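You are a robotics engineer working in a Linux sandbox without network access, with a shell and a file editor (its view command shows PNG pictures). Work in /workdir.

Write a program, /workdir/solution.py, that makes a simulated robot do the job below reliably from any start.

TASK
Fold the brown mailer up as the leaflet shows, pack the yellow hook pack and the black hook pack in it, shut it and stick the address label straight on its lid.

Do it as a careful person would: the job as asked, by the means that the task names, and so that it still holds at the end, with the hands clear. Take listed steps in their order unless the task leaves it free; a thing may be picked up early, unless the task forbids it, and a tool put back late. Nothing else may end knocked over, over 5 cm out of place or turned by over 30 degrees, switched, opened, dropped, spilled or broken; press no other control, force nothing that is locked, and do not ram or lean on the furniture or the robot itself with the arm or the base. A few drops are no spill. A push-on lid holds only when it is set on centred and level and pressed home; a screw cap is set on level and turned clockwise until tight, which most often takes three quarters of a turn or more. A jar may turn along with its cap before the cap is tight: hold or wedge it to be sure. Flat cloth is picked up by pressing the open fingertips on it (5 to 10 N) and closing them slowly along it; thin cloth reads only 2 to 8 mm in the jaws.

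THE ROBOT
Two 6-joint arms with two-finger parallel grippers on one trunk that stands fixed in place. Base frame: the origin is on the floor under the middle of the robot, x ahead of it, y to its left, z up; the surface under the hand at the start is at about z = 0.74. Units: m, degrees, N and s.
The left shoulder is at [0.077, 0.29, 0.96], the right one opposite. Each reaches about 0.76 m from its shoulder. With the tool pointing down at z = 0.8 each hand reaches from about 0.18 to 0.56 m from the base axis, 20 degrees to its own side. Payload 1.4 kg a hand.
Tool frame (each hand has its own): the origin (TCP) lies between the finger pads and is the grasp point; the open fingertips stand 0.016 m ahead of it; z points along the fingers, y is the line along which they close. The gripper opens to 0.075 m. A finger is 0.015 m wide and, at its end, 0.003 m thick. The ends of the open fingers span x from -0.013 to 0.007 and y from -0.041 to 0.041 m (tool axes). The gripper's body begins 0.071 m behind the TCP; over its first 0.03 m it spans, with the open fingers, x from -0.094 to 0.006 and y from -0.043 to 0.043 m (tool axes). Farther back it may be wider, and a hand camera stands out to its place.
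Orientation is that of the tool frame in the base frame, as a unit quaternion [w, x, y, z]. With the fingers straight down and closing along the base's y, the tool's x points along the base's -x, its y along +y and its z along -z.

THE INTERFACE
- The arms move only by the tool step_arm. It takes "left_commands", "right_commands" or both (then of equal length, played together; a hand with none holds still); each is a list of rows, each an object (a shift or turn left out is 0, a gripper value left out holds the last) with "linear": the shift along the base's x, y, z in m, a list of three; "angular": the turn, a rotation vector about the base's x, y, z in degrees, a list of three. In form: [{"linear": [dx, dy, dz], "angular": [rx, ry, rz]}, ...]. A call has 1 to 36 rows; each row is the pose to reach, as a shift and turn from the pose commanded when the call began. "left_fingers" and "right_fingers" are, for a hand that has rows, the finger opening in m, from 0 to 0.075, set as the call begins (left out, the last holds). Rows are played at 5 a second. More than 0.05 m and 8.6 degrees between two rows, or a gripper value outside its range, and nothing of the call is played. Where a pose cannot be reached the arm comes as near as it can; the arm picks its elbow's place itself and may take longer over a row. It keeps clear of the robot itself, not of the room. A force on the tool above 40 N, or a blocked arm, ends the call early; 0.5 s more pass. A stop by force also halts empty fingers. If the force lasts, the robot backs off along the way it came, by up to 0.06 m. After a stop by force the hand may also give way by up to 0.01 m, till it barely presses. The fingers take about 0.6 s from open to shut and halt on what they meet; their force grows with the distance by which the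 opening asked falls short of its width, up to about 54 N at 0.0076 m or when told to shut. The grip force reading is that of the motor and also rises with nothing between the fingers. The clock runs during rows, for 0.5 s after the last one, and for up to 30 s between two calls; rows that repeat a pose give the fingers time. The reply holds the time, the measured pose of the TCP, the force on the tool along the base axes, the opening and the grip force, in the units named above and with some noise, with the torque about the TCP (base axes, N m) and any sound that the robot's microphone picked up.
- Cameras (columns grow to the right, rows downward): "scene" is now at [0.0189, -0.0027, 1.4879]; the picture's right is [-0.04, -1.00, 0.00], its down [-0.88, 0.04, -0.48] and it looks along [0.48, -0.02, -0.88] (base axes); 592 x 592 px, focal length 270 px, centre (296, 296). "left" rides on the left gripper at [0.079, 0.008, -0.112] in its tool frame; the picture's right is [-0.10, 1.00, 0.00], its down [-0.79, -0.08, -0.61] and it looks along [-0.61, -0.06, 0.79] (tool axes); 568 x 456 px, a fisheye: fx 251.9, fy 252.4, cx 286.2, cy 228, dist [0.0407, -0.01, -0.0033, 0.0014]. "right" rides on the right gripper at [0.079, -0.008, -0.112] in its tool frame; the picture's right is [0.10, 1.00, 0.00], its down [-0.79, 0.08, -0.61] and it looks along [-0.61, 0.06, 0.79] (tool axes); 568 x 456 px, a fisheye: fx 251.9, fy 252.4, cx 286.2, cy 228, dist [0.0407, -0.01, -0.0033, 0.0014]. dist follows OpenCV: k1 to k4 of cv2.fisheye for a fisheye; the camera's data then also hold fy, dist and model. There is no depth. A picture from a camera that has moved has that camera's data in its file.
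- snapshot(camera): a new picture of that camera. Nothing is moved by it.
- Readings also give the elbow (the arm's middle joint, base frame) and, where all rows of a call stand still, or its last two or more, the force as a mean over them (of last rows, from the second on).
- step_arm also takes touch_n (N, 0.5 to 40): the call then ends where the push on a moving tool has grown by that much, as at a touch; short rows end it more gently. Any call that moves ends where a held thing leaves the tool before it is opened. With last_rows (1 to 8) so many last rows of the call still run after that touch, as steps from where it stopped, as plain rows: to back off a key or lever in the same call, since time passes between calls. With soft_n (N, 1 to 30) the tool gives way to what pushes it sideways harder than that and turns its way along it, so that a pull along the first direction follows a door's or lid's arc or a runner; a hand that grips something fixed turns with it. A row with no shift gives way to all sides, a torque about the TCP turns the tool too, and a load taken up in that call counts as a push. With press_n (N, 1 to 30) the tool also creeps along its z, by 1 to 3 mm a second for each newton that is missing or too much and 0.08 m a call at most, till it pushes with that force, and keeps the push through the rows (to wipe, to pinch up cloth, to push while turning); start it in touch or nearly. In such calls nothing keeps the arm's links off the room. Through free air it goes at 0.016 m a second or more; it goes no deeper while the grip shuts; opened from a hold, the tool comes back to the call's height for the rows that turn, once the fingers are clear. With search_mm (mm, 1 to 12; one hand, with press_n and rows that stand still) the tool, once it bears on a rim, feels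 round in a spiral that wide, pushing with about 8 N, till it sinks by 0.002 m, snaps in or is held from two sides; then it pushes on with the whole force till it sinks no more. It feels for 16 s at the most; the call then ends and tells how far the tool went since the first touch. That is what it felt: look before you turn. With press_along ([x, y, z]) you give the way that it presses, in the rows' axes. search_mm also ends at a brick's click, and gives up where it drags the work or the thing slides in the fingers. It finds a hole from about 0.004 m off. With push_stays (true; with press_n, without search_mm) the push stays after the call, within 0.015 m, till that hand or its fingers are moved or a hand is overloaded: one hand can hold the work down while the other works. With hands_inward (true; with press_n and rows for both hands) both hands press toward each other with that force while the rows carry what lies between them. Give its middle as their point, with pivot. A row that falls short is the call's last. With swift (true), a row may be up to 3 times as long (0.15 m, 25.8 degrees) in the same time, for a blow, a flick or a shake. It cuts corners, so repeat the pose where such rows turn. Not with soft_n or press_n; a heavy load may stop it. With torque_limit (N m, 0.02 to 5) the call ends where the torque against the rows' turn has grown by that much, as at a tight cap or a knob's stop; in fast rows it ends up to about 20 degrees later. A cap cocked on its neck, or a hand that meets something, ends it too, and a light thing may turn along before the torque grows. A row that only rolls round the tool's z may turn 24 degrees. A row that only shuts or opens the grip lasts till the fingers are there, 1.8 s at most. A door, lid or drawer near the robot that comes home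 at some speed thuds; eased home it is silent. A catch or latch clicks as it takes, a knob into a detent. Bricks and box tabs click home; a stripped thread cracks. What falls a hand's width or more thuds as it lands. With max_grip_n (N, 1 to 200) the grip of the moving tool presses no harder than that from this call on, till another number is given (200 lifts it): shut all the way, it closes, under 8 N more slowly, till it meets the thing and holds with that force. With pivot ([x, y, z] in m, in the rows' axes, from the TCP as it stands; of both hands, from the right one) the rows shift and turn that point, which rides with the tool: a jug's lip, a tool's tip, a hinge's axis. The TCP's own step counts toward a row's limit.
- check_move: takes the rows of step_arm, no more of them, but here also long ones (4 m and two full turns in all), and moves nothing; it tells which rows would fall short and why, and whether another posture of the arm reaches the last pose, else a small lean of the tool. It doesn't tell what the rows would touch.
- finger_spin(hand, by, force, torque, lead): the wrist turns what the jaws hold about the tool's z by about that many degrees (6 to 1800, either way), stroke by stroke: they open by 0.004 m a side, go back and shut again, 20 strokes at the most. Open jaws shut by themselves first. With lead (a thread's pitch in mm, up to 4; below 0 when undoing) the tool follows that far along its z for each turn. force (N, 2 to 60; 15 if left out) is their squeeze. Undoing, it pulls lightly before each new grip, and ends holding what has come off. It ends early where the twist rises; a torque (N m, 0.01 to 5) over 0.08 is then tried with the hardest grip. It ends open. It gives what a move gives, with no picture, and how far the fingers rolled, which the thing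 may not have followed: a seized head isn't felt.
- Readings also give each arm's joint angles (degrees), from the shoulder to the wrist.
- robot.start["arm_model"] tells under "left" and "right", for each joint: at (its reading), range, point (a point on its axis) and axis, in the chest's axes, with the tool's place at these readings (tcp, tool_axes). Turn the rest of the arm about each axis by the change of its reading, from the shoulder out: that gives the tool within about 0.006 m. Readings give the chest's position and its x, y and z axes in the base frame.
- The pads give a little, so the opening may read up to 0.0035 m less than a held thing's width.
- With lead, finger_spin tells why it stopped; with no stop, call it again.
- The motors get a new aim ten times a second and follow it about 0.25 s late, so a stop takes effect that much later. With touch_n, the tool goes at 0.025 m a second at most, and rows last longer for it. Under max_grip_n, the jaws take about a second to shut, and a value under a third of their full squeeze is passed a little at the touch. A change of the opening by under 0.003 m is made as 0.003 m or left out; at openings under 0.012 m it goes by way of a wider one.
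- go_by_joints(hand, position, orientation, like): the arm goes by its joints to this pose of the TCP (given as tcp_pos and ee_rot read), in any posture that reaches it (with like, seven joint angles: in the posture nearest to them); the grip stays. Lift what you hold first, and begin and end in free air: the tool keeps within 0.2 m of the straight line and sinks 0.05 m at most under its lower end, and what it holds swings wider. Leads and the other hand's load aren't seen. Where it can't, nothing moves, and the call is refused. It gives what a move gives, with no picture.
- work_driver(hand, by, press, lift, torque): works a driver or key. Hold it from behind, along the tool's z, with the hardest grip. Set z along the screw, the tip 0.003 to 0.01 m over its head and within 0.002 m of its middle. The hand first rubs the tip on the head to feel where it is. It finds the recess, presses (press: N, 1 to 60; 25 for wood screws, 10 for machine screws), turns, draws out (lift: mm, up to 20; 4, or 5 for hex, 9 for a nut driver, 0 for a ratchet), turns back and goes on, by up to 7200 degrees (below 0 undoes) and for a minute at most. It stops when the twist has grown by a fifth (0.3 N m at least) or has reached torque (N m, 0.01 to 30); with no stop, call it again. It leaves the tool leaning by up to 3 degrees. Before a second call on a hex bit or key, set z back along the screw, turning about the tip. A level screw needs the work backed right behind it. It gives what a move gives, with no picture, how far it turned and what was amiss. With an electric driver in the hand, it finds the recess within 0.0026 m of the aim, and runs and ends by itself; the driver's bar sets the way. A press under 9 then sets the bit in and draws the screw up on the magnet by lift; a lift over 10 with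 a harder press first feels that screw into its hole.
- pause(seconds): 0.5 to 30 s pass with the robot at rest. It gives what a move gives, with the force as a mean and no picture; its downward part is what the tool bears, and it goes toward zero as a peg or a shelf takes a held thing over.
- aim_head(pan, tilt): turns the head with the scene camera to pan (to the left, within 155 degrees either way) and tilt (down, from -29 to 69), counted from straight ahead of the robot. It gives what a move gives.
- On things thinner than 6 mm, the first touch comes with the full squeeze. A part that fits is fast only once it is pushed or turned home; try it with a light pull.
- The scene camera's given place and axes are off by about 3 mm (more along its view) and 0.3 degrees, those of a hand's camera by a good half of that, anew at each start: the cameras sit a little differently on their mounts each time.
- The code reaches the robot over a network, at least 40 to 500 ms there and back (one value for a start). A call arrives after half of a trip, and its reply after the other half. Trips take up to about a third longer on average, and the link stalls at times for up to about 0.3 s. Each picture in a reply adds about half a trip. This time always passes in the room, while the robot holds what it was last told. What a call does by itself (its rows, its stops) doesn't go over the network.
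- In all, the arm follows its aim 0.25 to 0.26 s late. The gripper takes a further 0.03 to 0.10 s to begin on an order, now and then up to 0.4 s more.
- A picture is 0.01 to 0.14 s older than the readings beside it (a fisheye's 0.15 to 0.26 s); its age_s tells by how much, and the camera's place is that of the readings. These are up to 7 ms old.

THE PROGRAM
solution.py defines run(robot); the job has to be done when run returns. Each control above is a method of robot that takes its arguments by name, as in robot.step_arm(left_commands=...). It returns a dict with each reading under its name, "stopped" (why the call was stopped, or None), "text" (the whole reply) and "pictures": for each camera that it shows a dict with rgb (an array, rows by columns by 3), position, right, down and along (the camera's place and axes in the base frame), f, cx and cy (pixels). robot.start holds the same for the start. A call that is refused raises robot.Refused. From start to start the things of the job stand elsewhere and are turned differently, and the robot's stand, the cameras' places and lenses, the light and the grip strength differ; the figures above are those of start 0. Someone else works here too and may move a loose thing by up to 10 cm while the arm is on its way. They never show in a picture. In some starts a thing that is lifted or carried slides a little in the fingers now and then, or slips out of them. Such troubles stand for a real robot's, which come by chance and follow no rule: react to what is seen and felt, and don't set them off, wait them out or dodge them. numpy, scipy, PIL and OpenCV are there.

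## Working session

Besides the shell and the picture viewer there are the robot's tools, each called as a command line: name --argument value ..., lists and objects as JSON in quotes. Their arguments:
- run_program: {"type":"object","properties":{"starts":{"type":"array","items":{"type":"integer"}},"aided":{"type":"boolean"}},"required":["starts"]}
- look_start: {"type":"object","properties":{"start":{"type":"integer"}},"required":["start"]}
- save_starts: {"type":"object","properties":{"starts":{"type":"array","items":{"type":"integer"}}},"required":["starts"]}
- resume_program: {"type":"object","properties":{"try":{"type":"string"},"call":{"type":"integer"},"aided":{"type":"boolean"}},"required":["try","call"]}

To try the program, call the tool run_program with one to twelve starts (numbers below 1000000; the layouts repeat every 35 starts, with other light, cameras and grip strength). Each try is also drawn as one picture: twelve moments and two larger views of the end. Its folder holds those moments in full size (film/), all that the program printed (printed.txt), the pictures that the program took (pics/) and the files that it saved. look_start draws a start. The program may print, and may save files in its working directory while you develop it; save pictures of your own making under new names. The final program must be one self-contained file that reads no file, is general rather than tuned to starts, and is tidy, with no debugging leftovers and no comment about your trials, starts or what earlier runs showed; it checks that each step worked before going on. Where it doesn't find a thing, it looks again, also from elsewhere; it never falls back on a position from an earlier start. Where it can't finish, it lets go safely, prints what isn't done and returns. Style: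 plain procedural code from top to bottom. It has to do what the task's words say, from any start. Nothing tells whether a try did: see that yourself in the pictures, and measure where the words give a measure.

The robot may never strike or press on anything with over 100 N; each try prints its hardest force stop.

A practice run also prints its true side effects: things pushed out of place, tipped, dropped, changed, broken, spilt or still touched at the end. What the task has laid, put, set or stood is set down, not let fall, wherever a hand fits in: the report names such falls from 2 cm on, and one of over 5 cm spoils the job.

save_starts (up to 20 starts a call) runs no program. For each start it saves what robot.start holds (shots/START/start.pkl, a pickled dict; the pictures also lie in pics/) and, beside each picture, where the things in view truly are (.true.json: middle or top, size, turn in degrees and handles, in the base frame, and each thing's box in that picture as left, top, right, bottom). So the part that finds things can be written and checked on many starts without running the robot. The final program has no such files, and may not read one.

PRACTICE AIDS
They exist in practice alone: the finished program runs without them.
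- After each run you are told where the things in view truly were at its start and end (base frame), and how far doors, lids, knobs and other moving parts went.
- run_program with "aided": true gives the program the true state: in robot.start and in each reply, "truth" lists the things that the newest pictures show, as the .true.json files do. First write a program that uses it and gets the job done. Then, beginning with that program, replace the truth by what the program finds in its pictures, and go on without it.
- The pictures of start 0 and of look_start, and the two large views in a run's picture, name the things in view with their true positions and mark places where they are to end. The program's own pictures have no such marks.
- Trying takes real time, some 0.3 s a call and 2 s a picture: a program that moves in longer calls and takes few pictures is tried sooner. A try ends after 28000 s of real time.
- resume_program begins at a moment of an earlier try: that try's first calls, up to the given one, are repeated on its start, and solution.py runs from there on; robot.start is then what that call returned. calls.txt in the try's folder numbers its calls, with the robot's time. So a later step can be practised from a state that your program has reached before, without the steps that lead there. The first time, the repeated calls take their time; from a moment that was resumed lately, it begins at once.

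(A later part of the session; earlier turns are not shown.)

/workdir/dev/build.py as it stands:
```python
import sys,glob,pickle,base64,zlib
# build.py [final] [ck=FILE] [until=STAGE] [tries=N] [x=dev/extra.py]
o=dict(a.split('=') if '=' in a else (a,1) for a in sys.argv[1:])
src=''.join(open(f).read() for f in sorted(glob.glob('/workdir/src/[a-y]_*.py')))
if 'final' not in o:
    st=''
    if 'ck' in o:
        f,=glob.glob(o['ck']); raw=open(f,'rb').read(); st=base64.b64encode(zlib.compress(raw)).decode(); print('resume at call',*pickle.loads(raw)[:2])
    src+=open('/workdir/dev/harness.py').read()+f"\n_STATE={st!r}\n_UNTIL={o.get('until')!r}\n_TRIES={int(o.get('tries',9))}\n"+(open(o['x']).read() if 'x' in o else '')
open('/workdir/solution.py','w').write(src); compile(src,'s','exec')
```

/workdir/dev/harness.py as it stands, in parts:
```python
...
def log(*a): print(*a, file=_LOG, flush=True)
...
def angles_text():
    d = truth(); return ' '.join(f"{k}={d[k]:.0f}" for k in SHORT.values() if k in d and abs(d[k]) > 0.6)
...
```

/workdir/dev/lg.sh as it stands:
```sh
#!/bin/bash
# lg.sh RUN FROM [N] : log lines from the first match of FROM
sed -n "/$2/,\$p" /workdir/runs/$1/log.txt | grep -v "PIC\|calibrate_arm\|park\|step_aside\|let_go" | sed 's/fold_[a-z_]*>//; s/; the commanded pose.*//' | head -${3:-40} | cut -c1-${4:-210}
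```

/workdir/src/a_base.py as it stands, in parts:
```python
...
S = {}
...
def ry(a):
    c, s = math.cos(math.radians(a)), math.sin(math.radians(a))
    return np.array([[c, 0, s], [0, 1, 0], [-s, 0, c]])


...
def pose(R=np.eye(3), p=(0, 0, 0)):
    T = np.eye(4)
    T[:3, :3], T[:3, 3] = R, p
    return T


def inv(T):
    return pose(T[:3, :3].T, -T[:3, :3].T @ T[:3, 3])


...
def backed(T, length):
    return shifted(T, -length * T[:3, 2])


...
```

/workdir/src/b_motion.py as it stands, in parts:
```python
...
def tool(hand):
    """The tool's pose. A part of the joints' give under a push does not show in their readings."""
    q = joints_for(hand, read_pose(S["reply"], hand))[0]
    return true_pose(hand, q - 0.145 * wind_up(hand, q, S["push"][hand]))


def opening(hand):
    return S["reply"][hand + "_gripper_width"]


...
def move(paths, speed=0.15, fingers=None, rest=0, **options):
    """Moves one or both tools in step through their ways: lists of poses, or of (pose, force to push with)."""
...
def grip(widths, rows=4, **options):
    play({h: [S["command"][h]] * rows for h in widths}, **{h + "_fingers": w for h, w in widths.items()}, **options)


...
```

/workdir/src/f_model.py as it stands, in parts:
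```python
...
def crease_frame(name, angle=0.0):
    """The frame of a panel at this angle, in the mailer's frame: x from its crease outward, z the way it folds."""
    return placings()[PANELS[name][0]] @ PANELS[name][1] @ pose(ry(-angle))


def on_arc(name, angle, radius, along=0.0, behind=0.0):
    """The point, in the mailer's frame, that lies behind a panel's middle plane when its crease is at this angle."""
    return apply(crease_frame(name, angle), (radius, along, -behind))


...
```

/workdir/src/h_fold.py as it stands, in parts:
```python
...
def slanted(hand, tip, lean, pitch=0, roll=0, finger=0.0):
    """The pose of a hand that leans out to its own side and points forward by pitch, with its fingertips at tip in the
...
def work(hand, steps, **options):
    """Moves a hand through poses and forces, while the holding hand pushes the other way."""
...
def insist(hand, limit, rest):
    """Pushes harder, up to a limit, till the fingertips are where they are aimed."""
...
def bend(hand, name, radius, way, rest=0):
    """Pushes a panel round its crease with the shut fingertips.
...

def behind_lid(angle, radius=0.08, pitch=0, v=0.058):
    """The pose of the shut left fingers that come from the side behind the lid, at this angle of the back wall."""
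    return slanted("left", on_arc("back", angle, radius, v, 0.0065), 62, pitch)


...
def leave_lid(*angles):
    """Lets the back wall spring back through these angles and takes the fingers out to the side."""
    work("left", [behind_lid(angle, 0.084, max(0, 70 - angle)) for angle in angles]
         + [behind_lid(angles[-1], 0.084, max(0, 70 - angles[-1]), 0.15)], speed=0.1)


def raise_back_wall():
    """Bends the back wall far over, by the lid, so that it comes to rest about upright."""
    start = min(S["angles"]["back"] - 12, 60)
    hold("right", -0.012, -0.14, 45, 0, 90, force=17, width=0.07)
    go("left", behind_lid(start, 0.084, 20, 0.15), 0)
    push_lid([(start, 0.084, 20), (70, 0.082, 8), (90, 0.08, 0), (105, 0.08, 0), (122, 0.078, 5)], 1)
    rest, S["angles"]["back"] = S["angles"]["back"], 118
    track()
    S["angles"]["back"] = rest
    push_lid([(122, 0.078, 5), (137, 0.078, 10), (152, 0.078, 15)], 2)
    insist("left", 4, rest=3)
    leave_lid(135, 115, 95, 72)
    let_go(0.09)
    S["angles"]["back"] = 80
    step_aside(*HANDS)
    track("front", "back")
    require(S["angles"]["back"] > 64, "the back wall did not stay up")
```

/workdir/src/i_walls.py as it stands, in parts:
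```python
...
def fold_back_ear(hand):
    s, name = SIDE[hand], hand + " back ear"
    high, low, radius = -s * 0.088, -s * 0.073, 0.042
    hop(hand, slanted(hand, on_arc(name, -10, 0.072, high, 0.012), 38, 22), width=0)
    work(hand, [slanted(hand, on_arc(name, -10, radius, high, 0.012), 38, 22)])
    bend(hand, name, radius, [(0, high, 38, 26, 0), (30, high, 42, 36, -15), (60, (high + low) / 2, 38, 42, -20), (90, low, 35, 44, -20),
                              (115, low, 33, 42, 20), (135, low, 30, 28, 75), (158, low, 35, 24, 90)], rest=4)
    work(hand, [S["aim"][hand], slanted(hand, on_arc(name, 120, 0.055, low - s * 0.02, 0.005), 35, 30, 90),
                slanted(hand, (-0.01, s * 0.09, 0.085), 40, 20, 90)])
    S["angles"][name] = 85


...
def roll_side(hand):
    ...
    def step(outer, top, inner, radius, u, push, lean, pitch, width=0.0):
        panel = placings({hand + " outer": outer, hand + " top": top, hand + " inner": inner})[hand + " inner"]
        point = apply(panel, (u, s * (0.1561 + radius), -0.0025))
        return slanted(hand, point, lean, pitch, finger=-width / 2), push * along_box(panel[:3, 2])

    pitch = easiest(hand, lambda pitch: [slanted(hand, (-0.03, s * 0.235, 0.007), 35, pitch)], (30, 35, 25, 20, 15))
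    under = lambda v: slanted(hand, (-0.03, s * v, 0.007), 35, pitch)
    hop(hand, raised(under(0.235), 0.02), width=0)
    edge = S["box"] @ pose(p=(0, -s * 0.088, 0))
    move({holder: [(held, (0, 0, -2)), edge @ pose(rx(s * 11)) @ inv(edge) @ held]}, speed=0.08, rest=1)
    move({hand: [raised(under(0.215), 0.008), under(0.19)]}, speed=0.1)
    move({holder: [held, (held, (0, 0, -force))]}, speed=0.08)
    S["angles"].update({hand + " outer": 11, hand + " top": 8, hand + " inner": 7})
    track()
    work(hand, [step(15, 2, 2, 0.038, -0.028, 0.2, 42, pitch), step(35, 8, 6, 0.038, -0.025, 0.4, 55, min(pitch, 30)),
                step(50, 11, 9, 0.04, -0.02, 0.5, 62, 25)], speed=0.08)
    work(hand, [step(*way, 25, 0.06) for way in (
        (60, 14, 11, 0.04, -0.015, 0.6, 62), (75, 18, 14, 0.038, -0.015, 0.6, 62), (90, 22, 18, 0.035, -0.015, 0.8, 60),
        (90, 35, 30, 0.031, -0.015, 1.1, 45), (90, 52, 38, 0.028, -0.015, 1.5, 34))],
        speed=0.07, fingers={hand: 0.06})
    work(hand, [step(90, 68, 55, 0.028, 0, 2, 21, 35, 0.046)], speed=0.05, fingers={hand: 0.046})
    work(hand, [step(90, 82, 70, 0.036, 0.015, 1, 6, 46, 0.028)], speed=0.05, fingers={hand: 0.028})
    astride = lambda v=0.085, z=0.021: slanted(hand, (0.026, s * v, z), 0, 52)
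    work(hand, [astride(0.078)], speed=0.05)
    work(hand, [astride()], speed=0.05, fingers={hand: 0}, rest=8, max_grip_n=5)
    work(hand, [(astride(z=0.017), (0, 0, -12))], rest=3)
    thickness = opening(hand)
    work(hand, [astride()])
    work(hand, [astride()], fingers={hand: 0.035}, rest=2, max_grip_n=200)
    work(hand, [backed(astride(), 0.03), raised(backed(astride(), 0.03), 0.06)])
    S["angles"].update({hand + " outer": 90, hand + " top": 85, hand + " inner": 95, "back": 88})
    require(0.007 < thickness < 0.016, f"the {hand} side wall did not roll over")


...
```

```bash
cd /workdir && dev/lg.sh 073_start0 "^129 " 85 170 | sed 's/ R(-6[0-9],-4[0-9],3[0-9])[^|]*|/ |/; s/ L(-6[0-9],4[0-9],3[0-9])[^R|]*/ /'
```

```text
129 roll_side | B=81 lo=10 lt=8 li=7 ro=1 rt=1 box+1,-8,-1
   track 0.86 box+2,-4,-0 at [381.8  -6.6] -1
131 roll_side L(-20,148,90)d(-0,2,-4)F(-1,1,-2)w0.0 R(-59,-40,33)d(6,0,3)F(-2,-5,12)w2.3 | lo=48 box+2,-4,-0
132 roll_side L(-8,80,56)d(2,-4,7)F(3,-0,1)w60.6 R(-59,-40,33)d(6,0,4)F(-1,-3,12)w2.3 | lfe=90 lbe=92 lo=90 lt=50 li=23 box+2,-4,-0
133 roll_side L(5,78,47)d(-5,-1,-1)F(1,-2,5)w45.8 R(-59,-40,33)d(6,0,4)F(2,0,10)w2.3 | lbe=89 lo=87 lt=72 li=52 box+2,-4,-0
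134 roll_side L(16,75,33)d(-6,2,-2)F(-1,0,2)w27.8 R(-59,-40,33)d(6,0,4)F(-1,-2,12)w2.3 | lt=64 li=91 box+2,-4,-0
135 roll_side L(26,78,21)d(-4,-1,1)F(-3,3,6)w28.1 R(-59,-40,33)d(6,0,4)F(-1,-2,11)w2.3 | lo=89 lt=62 li=97 box+3,-5,-0
136 roll_side L(26,85,21)d(-2,-3,3)F(0,-1,-0)w17.1 R(-59,-40,33)d(5,-0,0)F(1,-0,9)w3.2 | li=110 box+3,-6,-0
137 roll_side L(26,85,17)d(-3,-11,5)F(-5,-1,21)w11.3 R(-59,-40,33)d(5,-0,-0)F(0,0,7)w3.2 | li=115 box+3,-6,-0
138 roll_side L(26,85,21)d(-5,-0,-1)F(-1,3,-1)w9.0 R(-59,-40,33)d(5,-0,-0)F(0,-0,10)w3.2 | li=117 box+3,-6,-0
139 roll_side L(26,85,21)d(-5,-2,-1)F(-1,1,-0)w35.1 R(-59,-40,33)d(6,-0,0)F(-1,-1,8)w2.3 | lt=59 li=103 box+3,-5,-0
140 roll_side L(2,85,99)d(-0,-1,3)F(0,-0,-2)w35.1 R(-59,-40,33)d(6,-0,-0)F(-1,-1,9)w2.0 | lfe=84 lbe=81 lo=51 lt=36 li=66 box+2,-5,-0
141 release R(-59,-40,33)d(4,-3,-3)F(-2,-2,0)w2.0 |  box+2,-4,-0
142 release>grip R(-59,-40,33)d(1,-2,-3)F(1,-0,1)w30.2 | F=54 box+17,-3,+2 t1
143 release R(-60,-74,83)d(2,-1,0)F(3,2,-2)w30.2 | F=51 box+18,-3,+2
   track 0.41 box-9,-10,+3 at [409.4   0.1] -2
146 press_side>hop L(-0,82,85)d(0,0,0)F(-2,2,1)w50.2 |  box-9,-10,+3
147 press_side L(-0,82,65)d(0,-1,4)F(0,0,4)w49.9 | li=71 box-9,-10,+3
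148 press_side L(-0,82,65)d(3,-4,6)F(1,-1,17)w50.2 |  box-9,-10,+3
149 press_side L(-0,82,65)d(3,10,4)F(-0,3,20)w50.2 | F=55 lfe=67 lo=37 li=75 box-9,-10,+3
150 press_side L(-0,82,116)d(0,2,-0)F(2,-1,-2)w50.2 | lfe=65 li=66 box-14,-60,+8
FAILED Failed('the tabs of the left side wall did not click home') lfe=65 rfe=20 lbe=80 lo=38 lt=35 li=66 rt=1 lw=12 rw=-1
===== end t=334 cpu=2 lfe=65 rfe=20 lbe=80 lo=38 lt=35 li=66 rt=1 lw=12 rw=-1
```

```bash
cd /workdir && python3 - <<'EOF'
p='src/i_walls.py'; s=open(p).read()
a=s.index('    work(hand, [astride()], speed=0.05, fingers={hand: 0}, rest=8, max_grip_n=5)'); b=s.index('    work(hand, [backed(astride(), 0.03), raised')
s=s[:a]+'''    move({hand: astride()}, speed=0.05, fingers={hand: 0}, rest=8, max_grip_n=25)
    thickness = opening(hand)
    grip({hand: 0.035}, 3, max_grip_n=200)
'''+s[b:]
s=s.replace('''    move({holder: [held, (held, (0, 0, -force))]}, speed=0.08)
''','''    hinge = S["box"] @ crease_frame("front")
    upright = hinge @ pose(ry(-5)) @ inv(hinge) @ held
    move({holder: [held, (upright, (0, 0, -force))]}, speed=0.08)
    S["hold"] = holder, upright, force
''')
open(p,'w').write(s)
EOF
python3 dev/build.py ck='runs/072_start0/ck_*_fold_side_left.pkl' tries=1
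cat > dev/lg.sh <<'EOF'
#!/bin/bash
# lg.sh RUN FROM [N] [WIDTH] : log lines from the first match of FROM; the second hand is dropped where it only holds
sed -n "/$2/,\$p" /workdir/runs/$1/log.txt | grep -v "PIC\|calibrate_arm\|park\|step_aside\|let_go" | sed 's/fold_[a-z_]*>//; s/; the commanded pose.*//' | python3 -c "
import sys,re
last={}
for l in sys.stdin:
    m=re.findall(r' ([LR])(\([^)]*\))(d\([^)]*\)F\([^)]*\)w[\d.]+)',l)
    for h,a,r in m:
        if len(m)==2 and h in last and max(abs(x-y) for x,y in zip(eval(a),last[h]))<2 and '!!' not in l: l=l.replace(' '+h+a+r,'')
        last[h]=eval(a)
    print(l.rstrip())
" | head -${3:-40} | cut -c1-${4:-210}
EOF
```

```text
resume at call 110 fold_side_left
```

resume_program --try "072_start0" --call 110 --aided true

```text
start 0: the program ran to its end; ended at 331 s after 39 calls; force stops 0; side effects: none; picture: runs/074_start0/film.png
truly, at the start (base frame, m): brown mailer middle [0.391, 0.018, 0.741], turned -100.0 degrees; hook pack middle [0.32, 0.259, 0.749], turned -74.0 degrees; brown mailer inside top [0.395, 0.017, 0.743], turned -100.0 degrees; hook pack middle [0.467, 0.33, 0.749], turned 12.0 degrees; address label middle [0.5, -0.372, 0.815], turned -109.0 degrees; brown mailer right front ear middle [0.287, -0.075, 0.741], turned to -0.0 degrees (shut 90.0, open 0.0); brown mailer right outer wall middle [0.37, -0.099, 0.741], turned to -0.0 degrees (shut 90.0, open 0.0); brown mailer right wall top middle [0.364, -0.133, 0.741], turned to 0.0 degrees (shut 90.0, open 0.0); brown mailer right inner wall middle [0.358, -0.165, 0.741], turned to 0.0 degrees (shut 90.0, open 0.0); brown mailer front wall middle [0.306, 0.033, 0.741], turned to 0.0 degrees (shut 90.0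, open 0.0); brown mailer right back ear middle [0.456, -0.106, 0.741], turned to 0.0 degrees (shut 90.0, open 0.0); brown mailer left front ear middle [0.327, 0.141, 0.741], turned to -0.0 degrees (shut 90.0, open 0.0); brown mailer back wall middle [0.477, 0.002, 0.741], turned to -0.0 degrees (shut 90.0, open 0.0); brown mailer left outer wall middle [0.413, 0.135, 0.741], turned to -0.0 degrees (shut 90.0, open 0.0); brown mailer left wall top middle [0.419, 0.168, 0.741], turned to 0.0 degrees (shut 90.0, open 0.0); brown mailer left inner wall middle [0.425, 0.201, 0.741], turned to 0.0 degrees (shut 90.0, open 0.0)
truly, at the end (base frame, m): brown mailer middle [0.405, -0.008, 0.741], turned -88.0 degrees; hook pack middle [0.32, 0.259, 0.749], turned -74.0 degrees; brown mailer inside top [0.409, -0.008, 0.743], turned -88.0 degrees; hook pack middle [0.467, 0.33, 0.749], turned 12.0 degrees; address label middle [0.5, -0.372, 0.815], turned -109.0 degrees; brown mailer left inner wall middle [0.401, 0.102, 0.81], turned to 60.2 degrees (shut 90.0, open 0.0); brown mailer left wall top middle [0.401, 0.124, 0.788], turned to 36.1 degrees (shut 90.0, open 0.0); brown mailer left back ear middle [0.44, 0.082, 0.775], turned to 80.4 degrees (shut 90.0, open 0.0); brown mailer lid middle [0.482, -0.006, 0.856], turned to 0.9 degrees (shut 90.0, open 0.0); brown mailer left outer wall middle [0.401, 0.102, 0.763], turned to 44.3 degrees (shut 90.0, open 0.0); brown mailer left front ear middle [0.346, 0.081, 0.779], turned to 75.4 degrees (shut 90.0, open 0.0); brown mailer tuck flap middle [0.495, -0.005, 0.936], turned to 1.2 degrees (shut 90.0, open 0.0); brown mailer right inner wall middle [0.411, -0.194, 0.743], turned to 0.2 degrees (shut 90.0, open 0.0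); brown mailer back wall middle [0.467, -0.006, 0.772], turned to 79.3 degrees (shut 90.0, open 0.0); brown mailer right wall top middle [0.41, -0.161, 0.742], turned to 1.1 degrees (shut 90.0, open 0.0); brown mailer right front ear middle [0.34, -0.119, 0.77], turned to 20.1 degrees (shut 90.0, open 0.0)
truly, parts that move: brown mailer right front ear turns from 90 (shut) to 0 (open) degrees: -0 at the start, -0 to 20.1 on the way, 20.1 at the end; brown mailer right outer wall turns from 90 (shut) to 0 (open) degrees: -0 at the start, -0 to 4.5 on the way, 0.4 at the end; brown mailer right wall top turns from 90 (shut) to 0 (open) degrees: 0 at the start, 0 to 3.6 on the way, 1.1 at the end; brown mailer right inner wall turns from 90 (shut) to 0 (open) degrees: 0 at the start, 0 to 0.2 on the way, 0.2 at the end; brown mailer front wall turns from 90 (shut) to 0 (open) degrees: 0 at the start, 0 to 91.2 on the way, 51.9 at the end; brown mailer right back ear turns from 90 (shut) to 0 (open) degrees: 0 at the start, -7 to 0 on the way, -7 at the end; brown mailer left front ear turns from 90 (shut) to 0 (open) degrees: -0 at the start, -0 to 155 on the way, 75.4 at the end; brown mailer back wall turns from 90 (shut) to 0 (open) degrees: -0 at the start, -0 to 92.5 on the way, 79.3 at the end
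[148] fold_side_left B=79 Lid=1 T=1 lfe=75 lbe=80 lo=44 lt=36 li=60 rt=1 lw=12
Failed('the tabs of the left side wall did not click home')
calls 149 t=330 B=79 Lid=1 T=1 lfe=75 rfe=20 lbe=80 lo=44 lt=36 li=60 rt=1
```

```bash
cd /workdir && dev/lg.sh 074_start0 "^129 " 85 150
```

```text
129 roll_side R(-59,-44,34)d(6,1,4)F(-3,-2,12)w2.6 | F=91 B=81 lo=10 lt=8 li=7 ro=1 rt=1 box-0,-9,+0
   track 0.79 box+0,-5,-0 at [383.5  -5. ] 0
131 roll_side L(-20,148,90)d(0,3,-3)F(-3,0,1)w0.0 R(-59,-40,34)d(6,1,4)F(-3,-3,12)w2.6 | lfe=87 lo=48 box+1,-5,-0
132 roll_side L(-8,80,56)d(0,-3,5)F(2,1,-1)w60.6 | lfe=90 lbe=93 lo=90 lt=58 li=16 box+1,-5,-0
133 roll_side L(5,78,47)d(-5,-1,-1)F(-1,-0,6)w45.8 | lbe=89 lo=87 lt=72 li=52 box+1,-5,-0
134 roll_side L(16,75,33)d(-4,3,-3)F(-3,1,5)w27.8 | lt=64 li=92 box+1,-5,-1
135 roll_side L(26,78,21)d(-3,0,2)F(-2,1,4)w28.1 | lo=89 lt=61 li=98 box+1,-5,-1
136 roll_side L(26,85,21)d(-2,1,2)F(-2,0,1)w10.7 | li=115 box+1,-5,-1
137 roll_side>grip L(26,85,21)d(-2,-2,3)F(-1,-2,0)w35.7 | lt=55 li=103 box+2,-5,-1
138 roll_side L(2,85,99)d(-0,1,1)F(0,-0,-3)w35.4 | lfe=87 lbe=80 lo=50 lt=36 li=60 box+1,-5,-1
139 release R(-59,-40,34)d(5,-1,2)F(-2,-2,2)w2.6 |  box+1,-5,-1
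140 release>grip R(-59,-40,34)d(3,-1,2)F(-0,0,2)w30.4 | F=55 lfe=82 box+21,-3,+2
141 release R(-56,-75,83)d(-1,-1,-3)F(-1,0,-3)w30.4 | F=51 box+21,-3,+2
   track 0.41 box-11,-11,+4 at [416.2   3.2] -2
144 press_side>hop L(-0,82,85)d(-1,-0,-1)F(0,1,1)w50.5 |  box-11,-11,+4
145 press_side L(-0,82,65)d(-1,-1,4)F(-6,4,3)w50.5 | lt=40 li=69 box-11,-11,+4
146 press_side L(-0,82,65)d(2,-3,6)F(-0,-1,16)w50.5 |  box-11,-11,+4
147 press_side L(-0,82,65)d(3,-1,6)F(-3,1,20)w50.5 | lfe=79 lo=46 lt=37 li=72 box-11,-11,+4
148 press_side L(-0,82,116)d(3,3,2)F(-1,-0,-1)w50.5 | lfe=75 li=60 box-11,-11,+4
FAILED Failed('the tabs of the left side wall did not click home') B=79 Lid=1 T=1 lfe=75 lbe=80 lo=44 lt=36 li=60 rt=1 lw=12
===== end t=330 cpu=2 B=79 Lid=1 T=1 lfe=75 rfe=20 lbe=80 lo=44 lt=36 li=60 rt=1
```

```bash
cd /workdir && python3 - <<'EOF'
p='src/i_walls.py'; s=open(p).read()
s=s.replace('''    move({hand: astride()}, speed=0.05, fingers={hand: 0}, rest=8, max_grip_n=25)
    thickness = opening(hand)
    grip({hand: 0.035}, 3, max_grip_n=200)
''','''    work(hand, [astride()], speed=0.05, fingers={hand: 0.008}, rest=5)
    thickness = opening(hand)
    grip({hand: 0.035}, 3)
''')
s=s.replace("upright = hinge @ pose(ry(-5))","upright = hinge @ pose(ry(-3))")
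s=s.replace("on_arc(name, -10, 0.072, high, 0.012)","on_arc(name, -22, 0.072, high, 0.012)").replace("on_arc(name, -10, radius, high, 0.012)","on_arc(name, -22, radius, high, 0.012)")
s=s.replace("bend(hand, name, radius, [(0, high, 38, 26, 0),","bend(hand, name, radius, [(-12, high, 38, 24, 0),")
s=s.replace('step(90, 68, 55, 0.028, 0, 2, 21, 35, 0.046)','step(90, 68, 55, 0.033, 0, 1.7, 21, 35, 0.046)').replace('step(90, 82, 70, 0.036,','step(90, 80, 72, 0.038,')
s=s.replace("(75, 18, 14, 0.038, -0.015, 0.6, 62), (90, 22, 18, 0.035, -0.015, 0.8, 60),\n        (90, 35, 30, 0.031, -0.015, 1.1, 45), (90, 52, 38, 0.028, -0.015, 1.5, 34))]","(75, 18, 14, 0.04, -0.015, 0.6, 62), (90, 22, 18, 0.04, -0.015, 0.8, 60),\n        (90, 35, 30, 0.04, -0.015, 1, 45), (90, 50, 40, 0.038, -0.015, 1.2, 34))]")
open(p,'w').write(s)
p='src/h_fold.py'; s=open(p).read()
s=s.replace('''(137, 0.078, 10), (152, 0.078, 15)], 2)
    insist("left", 4, rest=3)
    leave_lid(135, 115, 95, 72)''','''(137, 0.078, 10), (150, 0.076, 15), (163, 0.074, 15)], 2)
    insist("left", 8, rest=3)
    leave_lid(140, 120, 100, 76)''')
s=s.replace('''    S["angles"]["back"] = 80
''','''    S["angles"].update({"back": 86, "left back ear": -12, "right back ear": -12})
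''')
open(p,'w').write(s)
EOF
python3 dev/build.py ck='runs/067_start0/ck_*_fold_back_wall.pkl' tries=1
```

```text
resume at call 77 fold_back_wall
```

resume_program --try "067_start0" --call 77 --aided true

```text
start 0: the program ran to its end; ended at 330 s after 72 calls; force stops 0; side effects: none; picture: runs/075_start0/film.png
truly, at the start (base frame, m): brown mailer middle [0.391, 0.018, 0.741], turned -100.0 degrees; hook pack middle [0.32, 0.259, 0.749], turned -74.0 degrees; brown mailer inside top [0.395, 0.017, 0.743], turned -100.0 degrees; hook pack middle [0.467, 0.33, 0.749], turned 12.0 degrees; address label middle [0.5, -0.372, 0.815], turned -109.0 degrees; brown mailer right front ear middle [0.287, -0.075, 0.741], turned to -0.0 degrees (shut 90.0, open 0.0); brown mailer right outer wall middle [0.37, -0.099, 0.741], turned to -0.0 degrees (shut 90.0, open 0.0); brown mailer right wall top middle [0.364, -0.133, 0.741], turned to 0.0 degrees (shut 90.0, open 0.0); brown mailer right inner wall middle [0.358, -0.165, 0.741], turned to 0.0 degrees (shut 90.0, open 0.0); brown mailer front wall middle [0.306, 0.033, 0.741], turned to 0.0 degrees (shut 90.0, open 0.0); brown mailer right back ear middle [0.456, -0.106, 0.741], turned to 0.0 degrees (shut 90.0, open 0.0); brown mailer left front ear middle [0.327, 0.141, 0.741], turned to -0.0 degrees (shut 90.0, open 0.0); brown mailer back wall middle [0.477, 0.002, 0.741], turned to -0.0 degrees (shut 90.0, open 0.0); brown mailer left outer wall middle [0.413, 0.135, 0.741], turned to -0.0 degrees (shut 90.0, open 0.0); brown mailer left wall top middle [0.419, 0.168, 0.741], turned to 0.0 degrees (shut 90.0, open 0.0); brown mailer left inner wall middle [0.425, 0.201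, 0.741], turned to 0.0 degrees (shut 90.0, open 0.0)
truly, at the end (base frame, m): brown mailer middle [0.401, -0.007, 0.741], turned -86.0 degrees; hook pack middle [0.32, 0.258, 0.749], turned -74.0 degrees; brown mailer inside top [0.405, -0.006, 0.743], turned -86.0 degrees; hook pack middle [0.467, 0.33, 0.749], turned 12.0 degrees; address label middle [0.5, -0.372, 0.815], turned -109.0 degrees; brown mailer left lid wing middle [0.463, 0.097, 0.857], turned to 12.2 degrees (shut 90.0, open 0.0); brown mailer left inner wall middle [0.394, 0.096, 0.811], turned to 57.6 degrees (shut 90.0, open 0.0); brown mailer left wall top middle [0.392, 0.121, 0.791], turned to 39.4 degrees (shut 90.0, open 0.0); brown mailer left back ear middle [0.432, 0.084, 0.774], turned to 81.2 degrees (shut 90.0, open 0.0); brown mailer left outer wall middle [0.394, 0.101, 0.765], turned to 49.2 degrees (shut 90.0, open 0.0); brown mailer left front ear middle [0.34, 0.077, 0.78], turned to 82.3 degrees (shut 90.0, open 0.0); brown mailer lid middle [0.474, -0.002, 0.856], turned to 3.0 degrees (shut 90.0, open 0.0); brown mailer tuck flap middle [0.484, -0.001, 0.937], turned to 1.1 degrees (shut 90.0, open 0.0); brown mailer right inner wall middle [0.414, -0.192, 0.743], turned to 0.1 degrees (shut 90.0, open 0.0); brown mailer back wall middle [0.463, -0.002, 0.772], turned to 80.3 degrees (shut 90.0, open 0.0); brown mailer right lid wing middle [0.482, -0.101, 0.857], turned to -0.5 degrees (shut 90.0, open 0.0)
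truly, parts that move: brown mailer right front ear turns from 90 (shut) to 0 (open) degrees: -0 at the start, -0 to 25.1 on the way, 20.2 at the end; brown mailer right outer wall turns from 90 (shut) to 0 (open) degrees: -0 at the start, -0.1 to 4.5 on the way, 0.4 at the end; brown mailer right wall top turns from 90 (shut) to 0 (open) degrees: 0 at the start, 0 to 3.6 on the way, 1.1 at the end; brown mailer right inner wall turns from 90 (shut) to 0 (open) degrees: 0 at the start, -0.1 to 0.1 on the way, 0.1 at the end; brown mailer front wall turns from 90 (shut) to 0 (open) degrees: 0 at the start, 0 to 89.5 on the way, 51.5 at the end; brown mailer right back ear turns from 90 (shut) to 0 (open) degrees: 0 at the start, -26.6 to 0.1 on the way, -10 at the end; brown mailer left front ear turns from 90 (shut) to 0 (open) degrees: -0 at the start, -0 to 155.1 on the way, 82.3 at the end; brown mailer back wall turns from 90 (shut) to 0 (open) degrees: -0 at the start, -0 to 116.1 on the way, 80.3 at the end
[148] fold_side_left B=80 Lid=3 T=1 lfe=82 lbe=81 lo=49 lt=39 li=58 lw=12
Failed('the tabs of the left side wall did not click home')
calls 149 t=329 B=80 Lid=3 T=1 lfe=82 lbe=81 lo=49 lt=39 li=58 lw=12
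```

```bash
cd /workdir && dev/lg.sh 075_start0 "^102 " 110 150 | grep -v "hop"
```

```text
102 raise_back_wall>push_lid L(21,58,71)d(3,2,-3)F(5,1,-1)w0.0 R(-12,-140,3)d(2,4,7)F(0,-1,20)w69.9 | B=116 box-12,+4,+4
   track 0.88 box-1,-4,+0 at [382.   -4.3] 1
104 raise_back_wall>push_lid L(-12,58,29)d(14,-6,19)F(3,1,8)w0.0 R(-10,-147,3)d(3,3,7)F(-4,-0,24)w69.6 | Lid=11 lbe=-9 rbe=-9 box-1,-4,+0
105 raise_back_wall>insist | Lid=14 lbe=-18 rbe=-18 box-1,-4,+0
106 raise_back_wall>insist | lbe=-27 rbe=-27 box-1,-4,+0
107 raise_back_wall>leave_lid L(83,150,81)d(-1,-1,1)F(-3,-1,-1)w0.0 | lbe=-10 rbe=-10 box-7,-3,+2
   track 0.96 box-1,-4,-0 front 47/-999 back 86/-999 at [376.3  -2.4] 3
===== fold_side_left t=251 rfe=20 lbe=-10 rbe=-10 lw=12
112 hold_front_wall>pinch R(-70,-42,31)d(-0,-2,-1)F(-3,-3,4)w60.0 | B=83 box-1,-4,-0
113 pinch>grip R(-70,-42,31)d(4,1,2)F(-0,-1,1)w2.3 | F=63 B=79 box+6,-2,-1 t1
114 hold_front_wall R(-58,-42,33)d(7,3,5)F(-1,-0,13)w2.6 | F=86 Lid=2 box+4,-3,-0
   track 0.97 box-1,-5,+0 back 82/79 at [380.3  -0.3] 3
117 fold_back_ear L(88,119,29)d(2,8,-7)F(4,2,-2)w0.0 R(-61,-44,33)d(6,3,5)F(-1,-1,11)w2.6 |  box-1,-5,+0
118 bend L(39,48,21)d(4,-1,1)F(-3,2,2)w0.0 | B=72 lbe=152 box-1,-5,+0
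119 fold_back_ear L(-10,90,85)d(-2,-2,-2)F(-0,-2,-4)w0.0 | lbe=81 box-1,-5,+0
121 bend L(-35,52,46)d(-4,-0,0)F(1,1,-2)w0.0 | lfe=155 box-1,-5,+0
122 fold_front_ear L(-10,100,90)d(-4,2,-1)F(2,-1,-0)w0.0 | lfe=82 box-1,-5,+0
123 right_back_wall>go L(104,150,71)d(1,-0,-2)F(-5,-2,2)w0.0 |  box-1,-5,+0
124 right_back_wall>push_lid L(52,58,82)d(11,2,1)F(5,1,-1)w0.0 | F=89 B=92 Lid=5 box+0,-6,-1 t3
125 right_back_wall>leave_lid L(89,150,79)d(-1,2,-1)F(-4,-2,2)w0.0 | F=86 B=83 box+0,-6,-1
127 roll_side R(-61,-52,41)d(3,1,5)F(1,1,2)w2.6 | ro=4 rt=4 box-1,-7,+0 t8
128 roll_side L(-30,190,7)d(2,8,-4)F(0,2,-1)w0.0 |  box+1,-11,+0 t7
129 roll_side R(-60,-44,34)d(6,-0,4)F(-4,-4,12)w2.6 | F=89 lo=10 lt=7 li=7 ro=1 rt=1 box+0,-9,+0
   track 0.84 box+1,-4,+0 at [380.   -4.8] 3
131 roll_side L(-20,148,90)d(1,3,-3)F(-4,-2,2)w0.0 R(-59,-40,34)d(6,-0,4)F(-1,-3,14)w2.3 | lfe=86 lo=48 box+2,-4,+0
132 roll_side L(-8,70,56)d(-0,2,1)F(1,3,-1)w60.3 | B=80 lfe=90 lbe=91 lo=90 lt=52 li=32 box+2,-4,+0
133 roll_side L(5,74,44)d(-6,-1,-3)F(-2,1,5)w46.7 | lt=74 li=50 box+2,-4,+0
134 roll_side L(16,74,31)d(-6,4,-3)F(-1,2,4)w27.8 | li=83 box+2,-4,+0
135 roll_side L(26,78,21)d(-4,1,-0)F(-3,2,4)w27.8 | li=87 box+2,-4,-1
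136 roll_side L(26,85,21)d(-2,2,0)F(-0,1,1)w10.1 | B=82 lt=69 li=109 box+3,-4,-1
137 roll_side>grip L(26,85,21)d(-2,0,1)F(-1,-2,-1)w35.1 | lt=67 li=96 box+3,-4,-1
138 roll_side L(2,85,99)d(0,-1,3)F(1,-1,-2)w35.1 | lfe=86 lbe=81 lo=50 lt=40 li=58 box+3,-4,-1
139 release R(-59,-40,34)d(5,-2,2)F(1,-1,3)w2.6 |  box+3,-4,-1
140 release>grip R(-59,-40,34)d(4,-1,2)F(1,-0,2)w30.4 | F=55 lfe=82 box+21,-3,+1
141 release R(-58,-74,83)d(-1,-0,-1)F(1,2,-2)w30.4 | F=51 box+21,-3,+1
   track 0.46 box-8,-10,+2 at [409.2   3.2] 2
145 press_side L(-0,82,65)d(-2,-0,5)F(-1,0,4)w49.9 | lt=43 li=65 box-8,-10,+2
146 press_side L(-0,82,65)d(-0,-4,6)F(-1,-0,15)w49.9 |  box-8,-10,+2
147 press_side L(-0,82,65)d(0,-4,6)F(-0,-0,21)w49.9 | lt=39 li=69 box-8,-10,+2
148 press_side L(-0,82,116)d(-0,2,1)F(0,0,-3)w50.2 | li=58 box-8,-10,+2
FAILED Failed('the tabs of the left side wall did not click home') B=80 Lid=3 T=1 lfe=82 lbe=81 lo=49 lt=39 li=58 lw=12
===== end t=329 cpu=4 B=80 Lid=3 T=1 lfe=82 lbe=81 lo=49 lt=39 li=58 lw=12
```

```bash
cd /workdir && python3 - <<'EOF'
p='src/i_walls.py'; s=open(p).read()
a=s.index('    astride = lambda'); b=s.index('    work(hand, [backed(astride(), 0.03), raised')
s=s[:a]+'''    astride = lambda v=0.085, z=0.024: slanted(hand, (0.036, s * v, z), 0, 52)
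    work(hand, [astride(0.078)], speed=0.05)
    work(hand, [astride()], speed=0.05, fingers={hand: 0.01}, rest=3)
    thickness = opening(hand)
    for z, push in ((0.02, 2), (0.016, 4), (0.015, 8), (0.015, 12), (0.015, 16)):
        work(hand, [(astride(z=z), (0, 0, -push))], rest=2)
        log(angles_text(), tool(hand)[2, 3])
        if S["clicks"]:
            break
    work(hand, [astride()])
    grip({hand: 0.035}, 3)
'''+s[b:]
open(p,'w').write(s)
EOF
python3 dev/build.py ck='runs/075_start0/ck_*_fold_side_left.pkl' tries=1
```

```text
resume at call 110 fold_side_left
```

resume_program --try "075_start0" --call 110 --aided true

```text
start 0: the program ran to its end; ended at 317 s after 32 calls; force stops 0; side effects: sample box front is still touched; sample box left side is still touched; sample box left inner is still touched; sample box left roll is still touched; picture: runs/076_start0/film.png
truly, at the start (base frame, m): brown mailer middle [0.391, 0.018, 0.741], turned -100.0 degrees; hook pack middle [0.32, 0.259, 0.749], turned -74.0 degrees; brown mailer inside top [0.395, 0.017, 0.743], turned -100.0 degrees; hook pack middle [0.467, 0.33, 0.749], turned 12.0 degrees; address label middle [0.5, -0.372, 0.815], turned -109.0 degrees; brown mailer right front ear middle [0.287, -0.075, 0.741], turned to -0.0 degrees (shut 90.0, open 0.0); brown mailer right outer wall middle [0.37, -0.099, 0.741], turned to -0.0 degrees (shut 90.0, open 0.0); brown mailer right wall top middle [0.364, -0.133, 0.741], turned to 0.0 degrees (shut 90.0, open 0.0); brown mailer right inner wall middle [0.358, -0.165, 0.741], turned to 0.0 degrees (shut 90.0, open 0.0); brown mailer front wall middle [0.306, 0.033, 0.741], turned to 0.0 degrees (shut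 90.0, open 0.0); brown mailer right back ear middle [0.456, -0.106, 0.741], turned to 0.0 degrees (shut 90.0, open 0.0); brown mailer left front ear middle [0.327, 0.141, 0.741], turned to -0.0 degrees (shut 90.0, open 0.0); brown mailer back wall middle [0.477, 0.002, 0.741], turned to -0.0 degrees (shut 90.0, open 0.0); brown mailer left outer wall middle [0.413, 0.135, 0.741], turned to -0.0 degrees (shut 90.0, open 0.0); brown mailer left wall top middle [0.419, 0.168, 0.741], turned to 0.0 degrees (shut 90.0, open 0.0); brown mailer left inner wall middle [0.425, 0.201, 0.741], turned to 0.0 degrees (shut 90.0, open 0.0)
truly, at the end (base frame, m): brown mailer middle [0.385, -0.011, 0.742], turned -88.0 degrees; hook pack middle [0.32, 0.259, 0.749], turned -74.0 degrees; brown mailer inside top [0.389, -0.011, 0.743], turned -88.0 degrees; hook pack middle [0.467, 0.33, 0.749], turned 12.0 degrees; address label middle [0.5, -0.372, 0.815], turned -109.0 degrees; brown mailer left outer wall middle [0.382, 0.078, 0.772], turned to 89.8 degrees (shut 90.0, open 0.0); brown mailer left inner wall middle [0.382, 0.071, 0.774], turned to 103.0 degrees (shut 90.0, open 0.0); brown mailer left back ear middle [0.417, 0.075, 0.774], turned to 89.7 degrees (shut 90.0, open 0.0); brown mailer left wall top middle [0.382, 0.074, 0.804], turned to 77.2 degrees (shut 90.0, open 0.0); brown mailer left front ear middle [0.35, 0.073, 0.771], turned to 89.5 degrees (shut 90.0, open 0.0); brown mailer front wall middle [0.328, -0.012, 0.772], turned to 89.5 degrees (shut 90.0, open 0.0); brown mailer right front ear middle [0.339, -0.121, 0.771], turned to 20.1 degrees (shut 90.0, open 0.0); brown mailer back wall middle [0.445, -0.009, 0.772], turned to 83.1 degrees (shut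 90.0, open 0.0); brown mailer right outer wall middle [0.388, -0.13, 0.742], turned to 0.6 degrees (shut 90.0, open 0.0); brown mailer left lid wing middle [0.444, 0.09, 0.858], turned to 12.2 degrees (shut 90.0, open 0.0); brown mailer right wall top middle [0.389, -0.164, 0.743], turned to 1.2 degrees (shut 90.0, open 0.0)
truly, parts that move: brown mailer right front ear turns from 90 (shut) to 0 (open) degrees: -0 at the start, -0 to 25.1 on the way, 20.1 at the end; brown mailer right outer wall turns from 90 (shut) to 0 (open) degrees: -0 at the start, -0.1 to 4.5 on the way, 0.6 at the end; brown mailer right wall top turns from 90 (shut) to 0 (open) degrees: 0 at the start, 0 to 4 on the way, 1.2 at the end; brown mailer right inner wall turns from 90 (shut) to 0 (open) degrees: 0 at the start, -0.1 to 0.1 on the way, 0.1 at the end; brown mailer front wall turns from 90 (shut) to 0 (open) degrees: 0 at the start, 0 to 89.7 on the way, 89.5 at the end; brown mailer right back ear turns from 90 (shut) to 0 (open) degrees: 0 at the start, -26.6 to 0.1 on the way, -10 at the end; brown mailer left front ear turns from 90 (shut) to 0 (open) degrees: -0 at the start, -0 to 155.4 on the way, 89.5 at the end; brown mailer back wall turns from 90 (shut) to 0 (open) degrees: -0 at the start, -0 to 116.1 on the way, 83.1 at the end
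[141] fold_side_left F=90 B=83 lfe=90 rfe=20 lbe=90 lo=90 lt=77 li=103 rt=1 lw=12
Failed('a move was cut short: stopped in row 4 (left hand): the arm was blocked; the commanded pose is now the measured one')
calls 142 t=317 F=90 B=83 lfe=90 rfe=20 lbe=90 lo=90 lt=77 li=103 rt=1 lw=12
```

```bash
cd /workdir && sed -n '/^135 /,$p' runs/076_start0/log.txt | sed 's/ R(-[56][0-9],-4[0-9],3[0-9])[^|]*|/ |/; s/fold_side>//' | grep -v "PIC\|hop\|step_aside" | head -26 | cut -c1-170
```

```text
135 roll_side L(36,78,24)d(-6,2,-2)F(-3,3,4)w27.8 R(-58,-39,34)d(6,-0,3)F(-4,-3,13)w2.3 | li=90 box+3,-4,-1
136 roll_side L(36,85,24)d(-5,2,-1)F(-1,-0,1)w9.6 R(-58,-39,34)d(7,1,5)F(0,-1,0)w2.3 | lt=69 li=110 box+4,-5,-1 !! stopped in row 4 (left hand): the held thing left the t
137 roll_side L(36,85,24)d(-4,3,-1)F(-2,1,0)w9.3 R(-58,-39,34)d(8,-1,3)F(-3,-0,13)w2.3 |  box+4,-5,-1
138 roll_side L(36,85,20)d(-4,1,2)F(-4,1,11)w9.3 R(-58,-39,34)d(7,-1,3)F(-2,-1,12)w2.3 | B=82 box+4,-5,-1
F=89 B=82 lfe=90 rfe=20 lbe=90 lo=90 lt=69 li=110 rt=1 lw=12 0.773109645431427
139 roll_side L(36,85,16)d(-4,-1,6)F(-6,3,19)w9.3 R(-58,-39,34)d(8,-1,3)F(-2,-1,12)w2.3 | lt=72 box+4,-5,-2
F=89 B=82 lfe=90 rfe=20 lbe=90 lo=90 lt=72 li=109 rt=1 lw=12 0.7729871451993009
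140 roll_side L(36,85,15)d(-3,-5,8)F(-5,2,21)w9.3 R(-58,-39,34)d(8,-1,3)F(-3,-1,12)w2.3 | li=106 box+4,-5,-2
F=89 B=83 lfe=90 rfe=20 lbe=90 lo=90 lt=74 li=106 rt=1 lw=12 0.7736722101459099
141 roll_side L(36,85,15)d(3,-7,17)F(0,1,3)w9.3 R(-58,-39,34)d(9,1,5)F(0,-0,1)w2.3 | lt=77 li=103 box+6,-5,-1 !! stopped in row 4 (left hand): the arm was blocked; the co
FAILED Failed('a move was cut short: stopped in row 4 (left hand): the arm was blocked; the commanded pose is now the measured one') F=90 B=83 lfe=90 rfe=20 lbe=90 lo=90 
===== end t=317 cpu=2 F=90 B=83 lfe=90 rfe=20 lbe=90 lo=90 lt=77 li=103 rt=1 lw=12
```

```bash
cd /workdir && grep "^10[4-6] " runs/075_start0/log.txt | cut -c1-190; python3 - <<'EOF'
p='src/h_fold.py'; s=open(p).read()
s=s.replace('''def behind_lid(angle, radius=0.08, pitch=0, v=0.058):''','''def behind_lid(angle, radius, pitch, v=0.058):''')
s=s.replace('''on_arc("back", angle, radius, v, 0.0065), 62, pitch)''','''on_arc("back", angle, radius, v, 0.0065), np.interp(angle, (122, 160), (62, 32)), pitch)''')
s=s.replace('''(137, 0.078, 10), (150, 0.076, 15), (163, 0.074, 15)], 2)
    insist("left", 8, rest=3)
    leave_lid(140, 120, 100, 76)''','''(137, 0.078, 10), (150, 0.076, 15), (168, 0.074, 15)], 2)
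    insist("left", 12, rest=3)
    leave_lid(150, 135, 120, 100, 76)''')
s=s.replace('"back": 86, "left back ear": -12, "right back ear": -12','"back": 88, "left back ear": -18, "right back ear": -18')
open(p,'w').write(s)
p='src/i_walls.py'; s=open(p).read()
s=s.replace("on_arc(name, -22,","on_arc(name, -28,").replace("[(-12, high, 38, 24, 0),","[(-18, high, 38, 24, 0), (5, high, 40, 28, -5),")
s=s.replace("((0.02, 2), (0.016, 4), (0.015, 8), (0.015, 12), (0.015, 16))","((0.02, 2), (0.017, 4), (0.017, 8))")
open(p,'w').write(s)
EOF
python3 dev/build.py ck='runs/067_start0/ck_*_fold_back_wall.pkl' tries=1
```

```text
104 raise_back_wall>push_lid L(-12,58,29)d(14,-6,19)F(3,1,8)w0.0 R(-10,-147,3)d(3,3,7)F(-4,-0,24)w69.6 | Lid=11 lbe=-9 rbe=-9 box-1,-4,+0
105 raise_back_wall>insist L(-12,58,29)d(11,-7,15)F(3,-1,11)w0.0 R(-10,-147,3)d(2,3,7)F(-1,-2,21)w69.9 | Lid=14 lbe=-18 rbe=-18 box-1,-4,+0
106 raise_back_wall>insist L(-12,58,29)d(7,-6,11)F(5,-2,11)w0.0 R(-10,-147,3)d(2,2,7)F(-0,-2,21)w69.9 | lbe=-27 rbe=-27 box-1,-4,+0
resume at call 77 fold_back_wall
```

resume_program --try "067_start0" --call 77 --aided true

```text
start 0: the program ran to its end; ended at 339 s after 76 calls; force stops 0; side effects: none; picture: runs/077_start0/film.png
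truly, at the start (base frame, m): brown mailer middle [0.391, 0.018, 0.741], turned -100.0 degrees; hook pack middle [0.32, 0.259, 0.749], turned -74.0 degrees; brown mailer inside top [0.395, 0.017, 0.743], turned -100.0 degrees; hook pack middle [0.467, 0.33, 0.749], turned 12.0 degrees; address label middle [0.5, -0.372, 0.815], turned -109.0 degrees; brown mailer right front ear middle [0.287, -0.075, 0.741], turned to -0.0 degrees (shut 90.0, open 0.0); brown mailer right outer wall middle [0.37, -0.099, 0.741], turned to -0.0 degrees (shut 90.0, open 0.0); brown mailer right wall top middle [0.364, -0.133, 0.741], turned to 0.0 degrees (shut 90.0, open 0.0); brown mailer right inner wall middle [0.358, -0.165, 0.741], turned to 0.0 degrees (shut 90.0, open 0.0); brown mailer front wall middle [0.306, 0.033, 0.741], turned to 0.0 degrees (shut 90.0, open 0.0); brown mailer right back ear middle [0.456, -0.106, 0.741], turned to 0.0 degrees (shut 90.0, open 0.0); brown mailer left front ear middle [0.327, 0.141, 0.741], turned to -0.0 degrees (shut 90.0, open 0.0); brown mailer back wall middle [0.477, 0.002, 0.741], turned to -0.0 degrees (shut 90.0, open 0.0); brown mailer left outer wall middle [0.413, 0.135, 0.741], turned to -0.0 degrees (shut 90.0, open 0.0); brown mailer left wall top middle [0.419, 0.168, 0.741], turned to 0.0 degrees (shut 90.0, open 0.0); brown mailer left inner wall middle [0.425, 0.201, 0.741], turned to 0.0 degrees (shut 90.0, open 0.0)
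truly, at the end (base frame, m): brown mailer middle [0.383, -0.006, 0.741], turned -87.0 degrees; hook pack middle [0.32, 0.259, 0.749], turned -74.0 degrees; brown mailer inside top [0.387, -0.006, 0.743], turned -87.0 degrees; hook pack middle [0.467, 0.33, 0.749], turned 12.0 degrees; address label middle [0.5, -0.372, 0.815], turned -109.0 degrees; brown mailer left lid wing middle [0.441, 0.096, 0.858], turned to 12.7 degrees (shut 90.0, open 0.0); brown mailer left wall top middle [0.378, 0.079, 0.803], turned to 79.9 degrees (shut 90.0, open 0.0); brown mailer left inner wall middle [0.378, 0.075, 0.774], turned to 99.4 degrees (shut 90.0, open 0.0); brown mailer left outer wall middle [0.378, 0.082, 0.772], turned to 89.6 degrees (shut 90.0, open 0.0); brown mailer left back ear middle [0.413, 0.081, 0.773], turned to 89.6 degrees (shut 90.0, open 0.0); brown mailer left front ear middle [0.343, 0.076, 0.773], turned to 89.8 degrees (shut 90.0, open 0.0); brown mailer lid middle [0.452, -0.002, 0.857], turned to 0.8 degrees (shut 90.0, open 0.0); brown mailer tuck flap middle [0.46, -0.002, 0.938], turned to 1.2 degrees (shut 90.0, open 0.0); brown mailer right lid wing middle [0.459, -0.101, 0.857], turned to -1.1 degrees (shut 90.0, open 0.0); brown mailer right inner wall middle [0.394, -0.192, 0.743], turned to 0.1 degrees (shut 90.0, open 0.0); brown mailer back wall middle [0.443, -0.003, 0.772], turned to 83.2 degrees (shut 90.0, open 0.0)
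truly, parts that move: brown mailer right front ear turns from 90 (shut) to 0 (open) degrees: -0 at the start, -0 to 25.1 on the way, 20.2 at the end; brown mailer right outer wall turns from 90 (shut) to 0 (open) degrees: -0 at the start, -0.1 to 4.6 on the way, 0.4 at the end; brown mailer right wall top turns from 90 (shut) to 0 (open) degrees: 0 at the start, -0.1 to 3.5 on the way, 1.1 at the end; brown mailer right inner wall turns from 90 (shut) to 0 (open) degrees: 0 at the start, -0.2 to 0.2 on the way, 0.1 at the end; brown mailer front wall turns from 90 (shut) to 0 (open) degrees: 0 at the start, 0 to 89.2 on the way, 82.9 at the end; brown mailer right back ear turns from 90 (shut) to 0 (open) degrees: 0 at the start, -26.7 to 0 on the way, -10.9 at the end; brown mailer left front ear turns from 90 (shut) to 0 (open) degrees: -0 at the start, -0 to 155.1 on the way, 89.8 at the end; brown mailer back wall turns from 90 (shut) to 0 (open) degrees: -0 at the start, -0 to 148.5 on the way, 83.2 at the end
[152] fold_side_left B=83 Lid=1 T=1 lfe=90 lbe=90 lo=90 lt=80 li=99 lw=13 rw=-1
Failed('the tabs of the left side wall did not click home')
calls 153 t=338 B=83 Lid=1 T=1 lfe=90 lbe=90 lo=90 lt=80 li=99 lw=13 rw=-1
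```

```bash
cd /workdir && grep "^10[4-7] " runs/077_start0/log.txt | cut -c1-190; dev/lg.sh 077_start0 "^110 " 200 150 | grep -v "hop" | grep " B=\|=====\|FAILED\|track\|click\|!!" | head -50
```

```text
104 raise_back_wall>push_lid L(-15,58,23)d(30,-13,21)F(4,-0,7)w0.0 R(-7,-149,3)d(2,2,7)F(-5,-0,24)w69.6 | B=140 Lid=4 lbe=-8 rbe=-8 box+1,-5,+1
105 raise_back_wall>insist L(-15,58,23)d(28,-14,20)F(5,-2,8)w0.0 R(-7,-149,3)d(1,1,7)F(-1,-1,20)w69.9 | B=145 lbe=-17 rbe=-17 box+1,-5,+1
106 raise_back_wall>insist L(-15,58,23)d(21,-13,18)F(6,-3,10)w0.0 R(-7,-149,3)d(0,-1,7)F(-4,-2,21)w70.2 | B=148 Lid=9 lbe=-27 rbe=-27 box-0,-5,+1
107 raise_back_wall>leave_lid L(83,150,81)d(-2,1,-2)F(-6,-2,2)w0.0 R(-7,-149,3)d(3,-0,7)F(-3,-2,24)w69.6 | lbe=-11 rbe=-11 box-12,-2,+6
   track 0.95 box-0,-3,-0 front 48/-999 back 85/-999 at [370.2  -0.5] 4
===== fold_side_left t=253 rfe=20 lbe=-11 rbe=-11 lw=13 rw=-1
112 hold_front_wall>pinch R(-70,-42,31)d(0,-1,-1)F(-1,-2,2)w60.0 | B=84 box-0,-3,-0
113 pinch>grip R(-70,-42,31)d(6,3,4)F(-0,-1,1)w2.6 | F=63 B=80 box+9,-2,-1 t1
   track 0.94 box-1,-4,+0 back 81/80 at [375.4   1.4] 4
118 bend L(39,48,21)d(2,1,0)F(-3,2,2)w0.0 | B=73 lbe=150 box-1,-4,+0
124 right_back_wall>push_lid L(52,58,82)d(11,2,0)F(5,1,-1)w0.0 | F=89 B=92 Lid=4 box+0,-6,-1 t3
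125 right_back_wall>leave_lid L(89,150,79)d(-1,2,-1)F(-6,-2,2)w0.0 | F=86 B=84 box+0,-5,-1
   track 0.84 box+2,-4,-1 at [374.9  -4. ] 4
132 roll_side L(-8,70,56)d(-1,2,1)F(3,1,1)w60.6 | B=81 lfe=90 lbe=91 lo=90 lt=54 li=30 box+2,-4,-1
F=89 B=82 lfe=90 rfe=20 lbe=90 lo=90 lt=69 li=111 rt=1 lw=13 0.773032947260611
F=89 B=83 lfe=90 rfe=20 lbe=90 lo=90 lt=71 li=109 rt=1 lw=13 0.7734412279912043
F=89 B=83 lfe=90 rfe=20 lbe=90 lo=90 lt=74 li=106 rt=1 lw=13 0.7738327535111703
   track 0.75 box-6,-5,+1 at [388.8  -1.1] 2
151 press_side L(-0,82,65)d(-0,-3,-1)F(2,-2,18)w50.2 | B=83 lt=80 li=100 box-6,-5,+1
FAILED Failed('the tabs of the left side wall did not click home') B=83 Lid=1 T=1 lfe=90 lbe=90 lo=90 lt=80 li=99 lw=13 rw=-1
===== end t=338 cpu=4 B=83 Lid=1 T=1 lfe=90 lbe=90 lo=90 lt=80 li=99 lw=13 rw=-1
```

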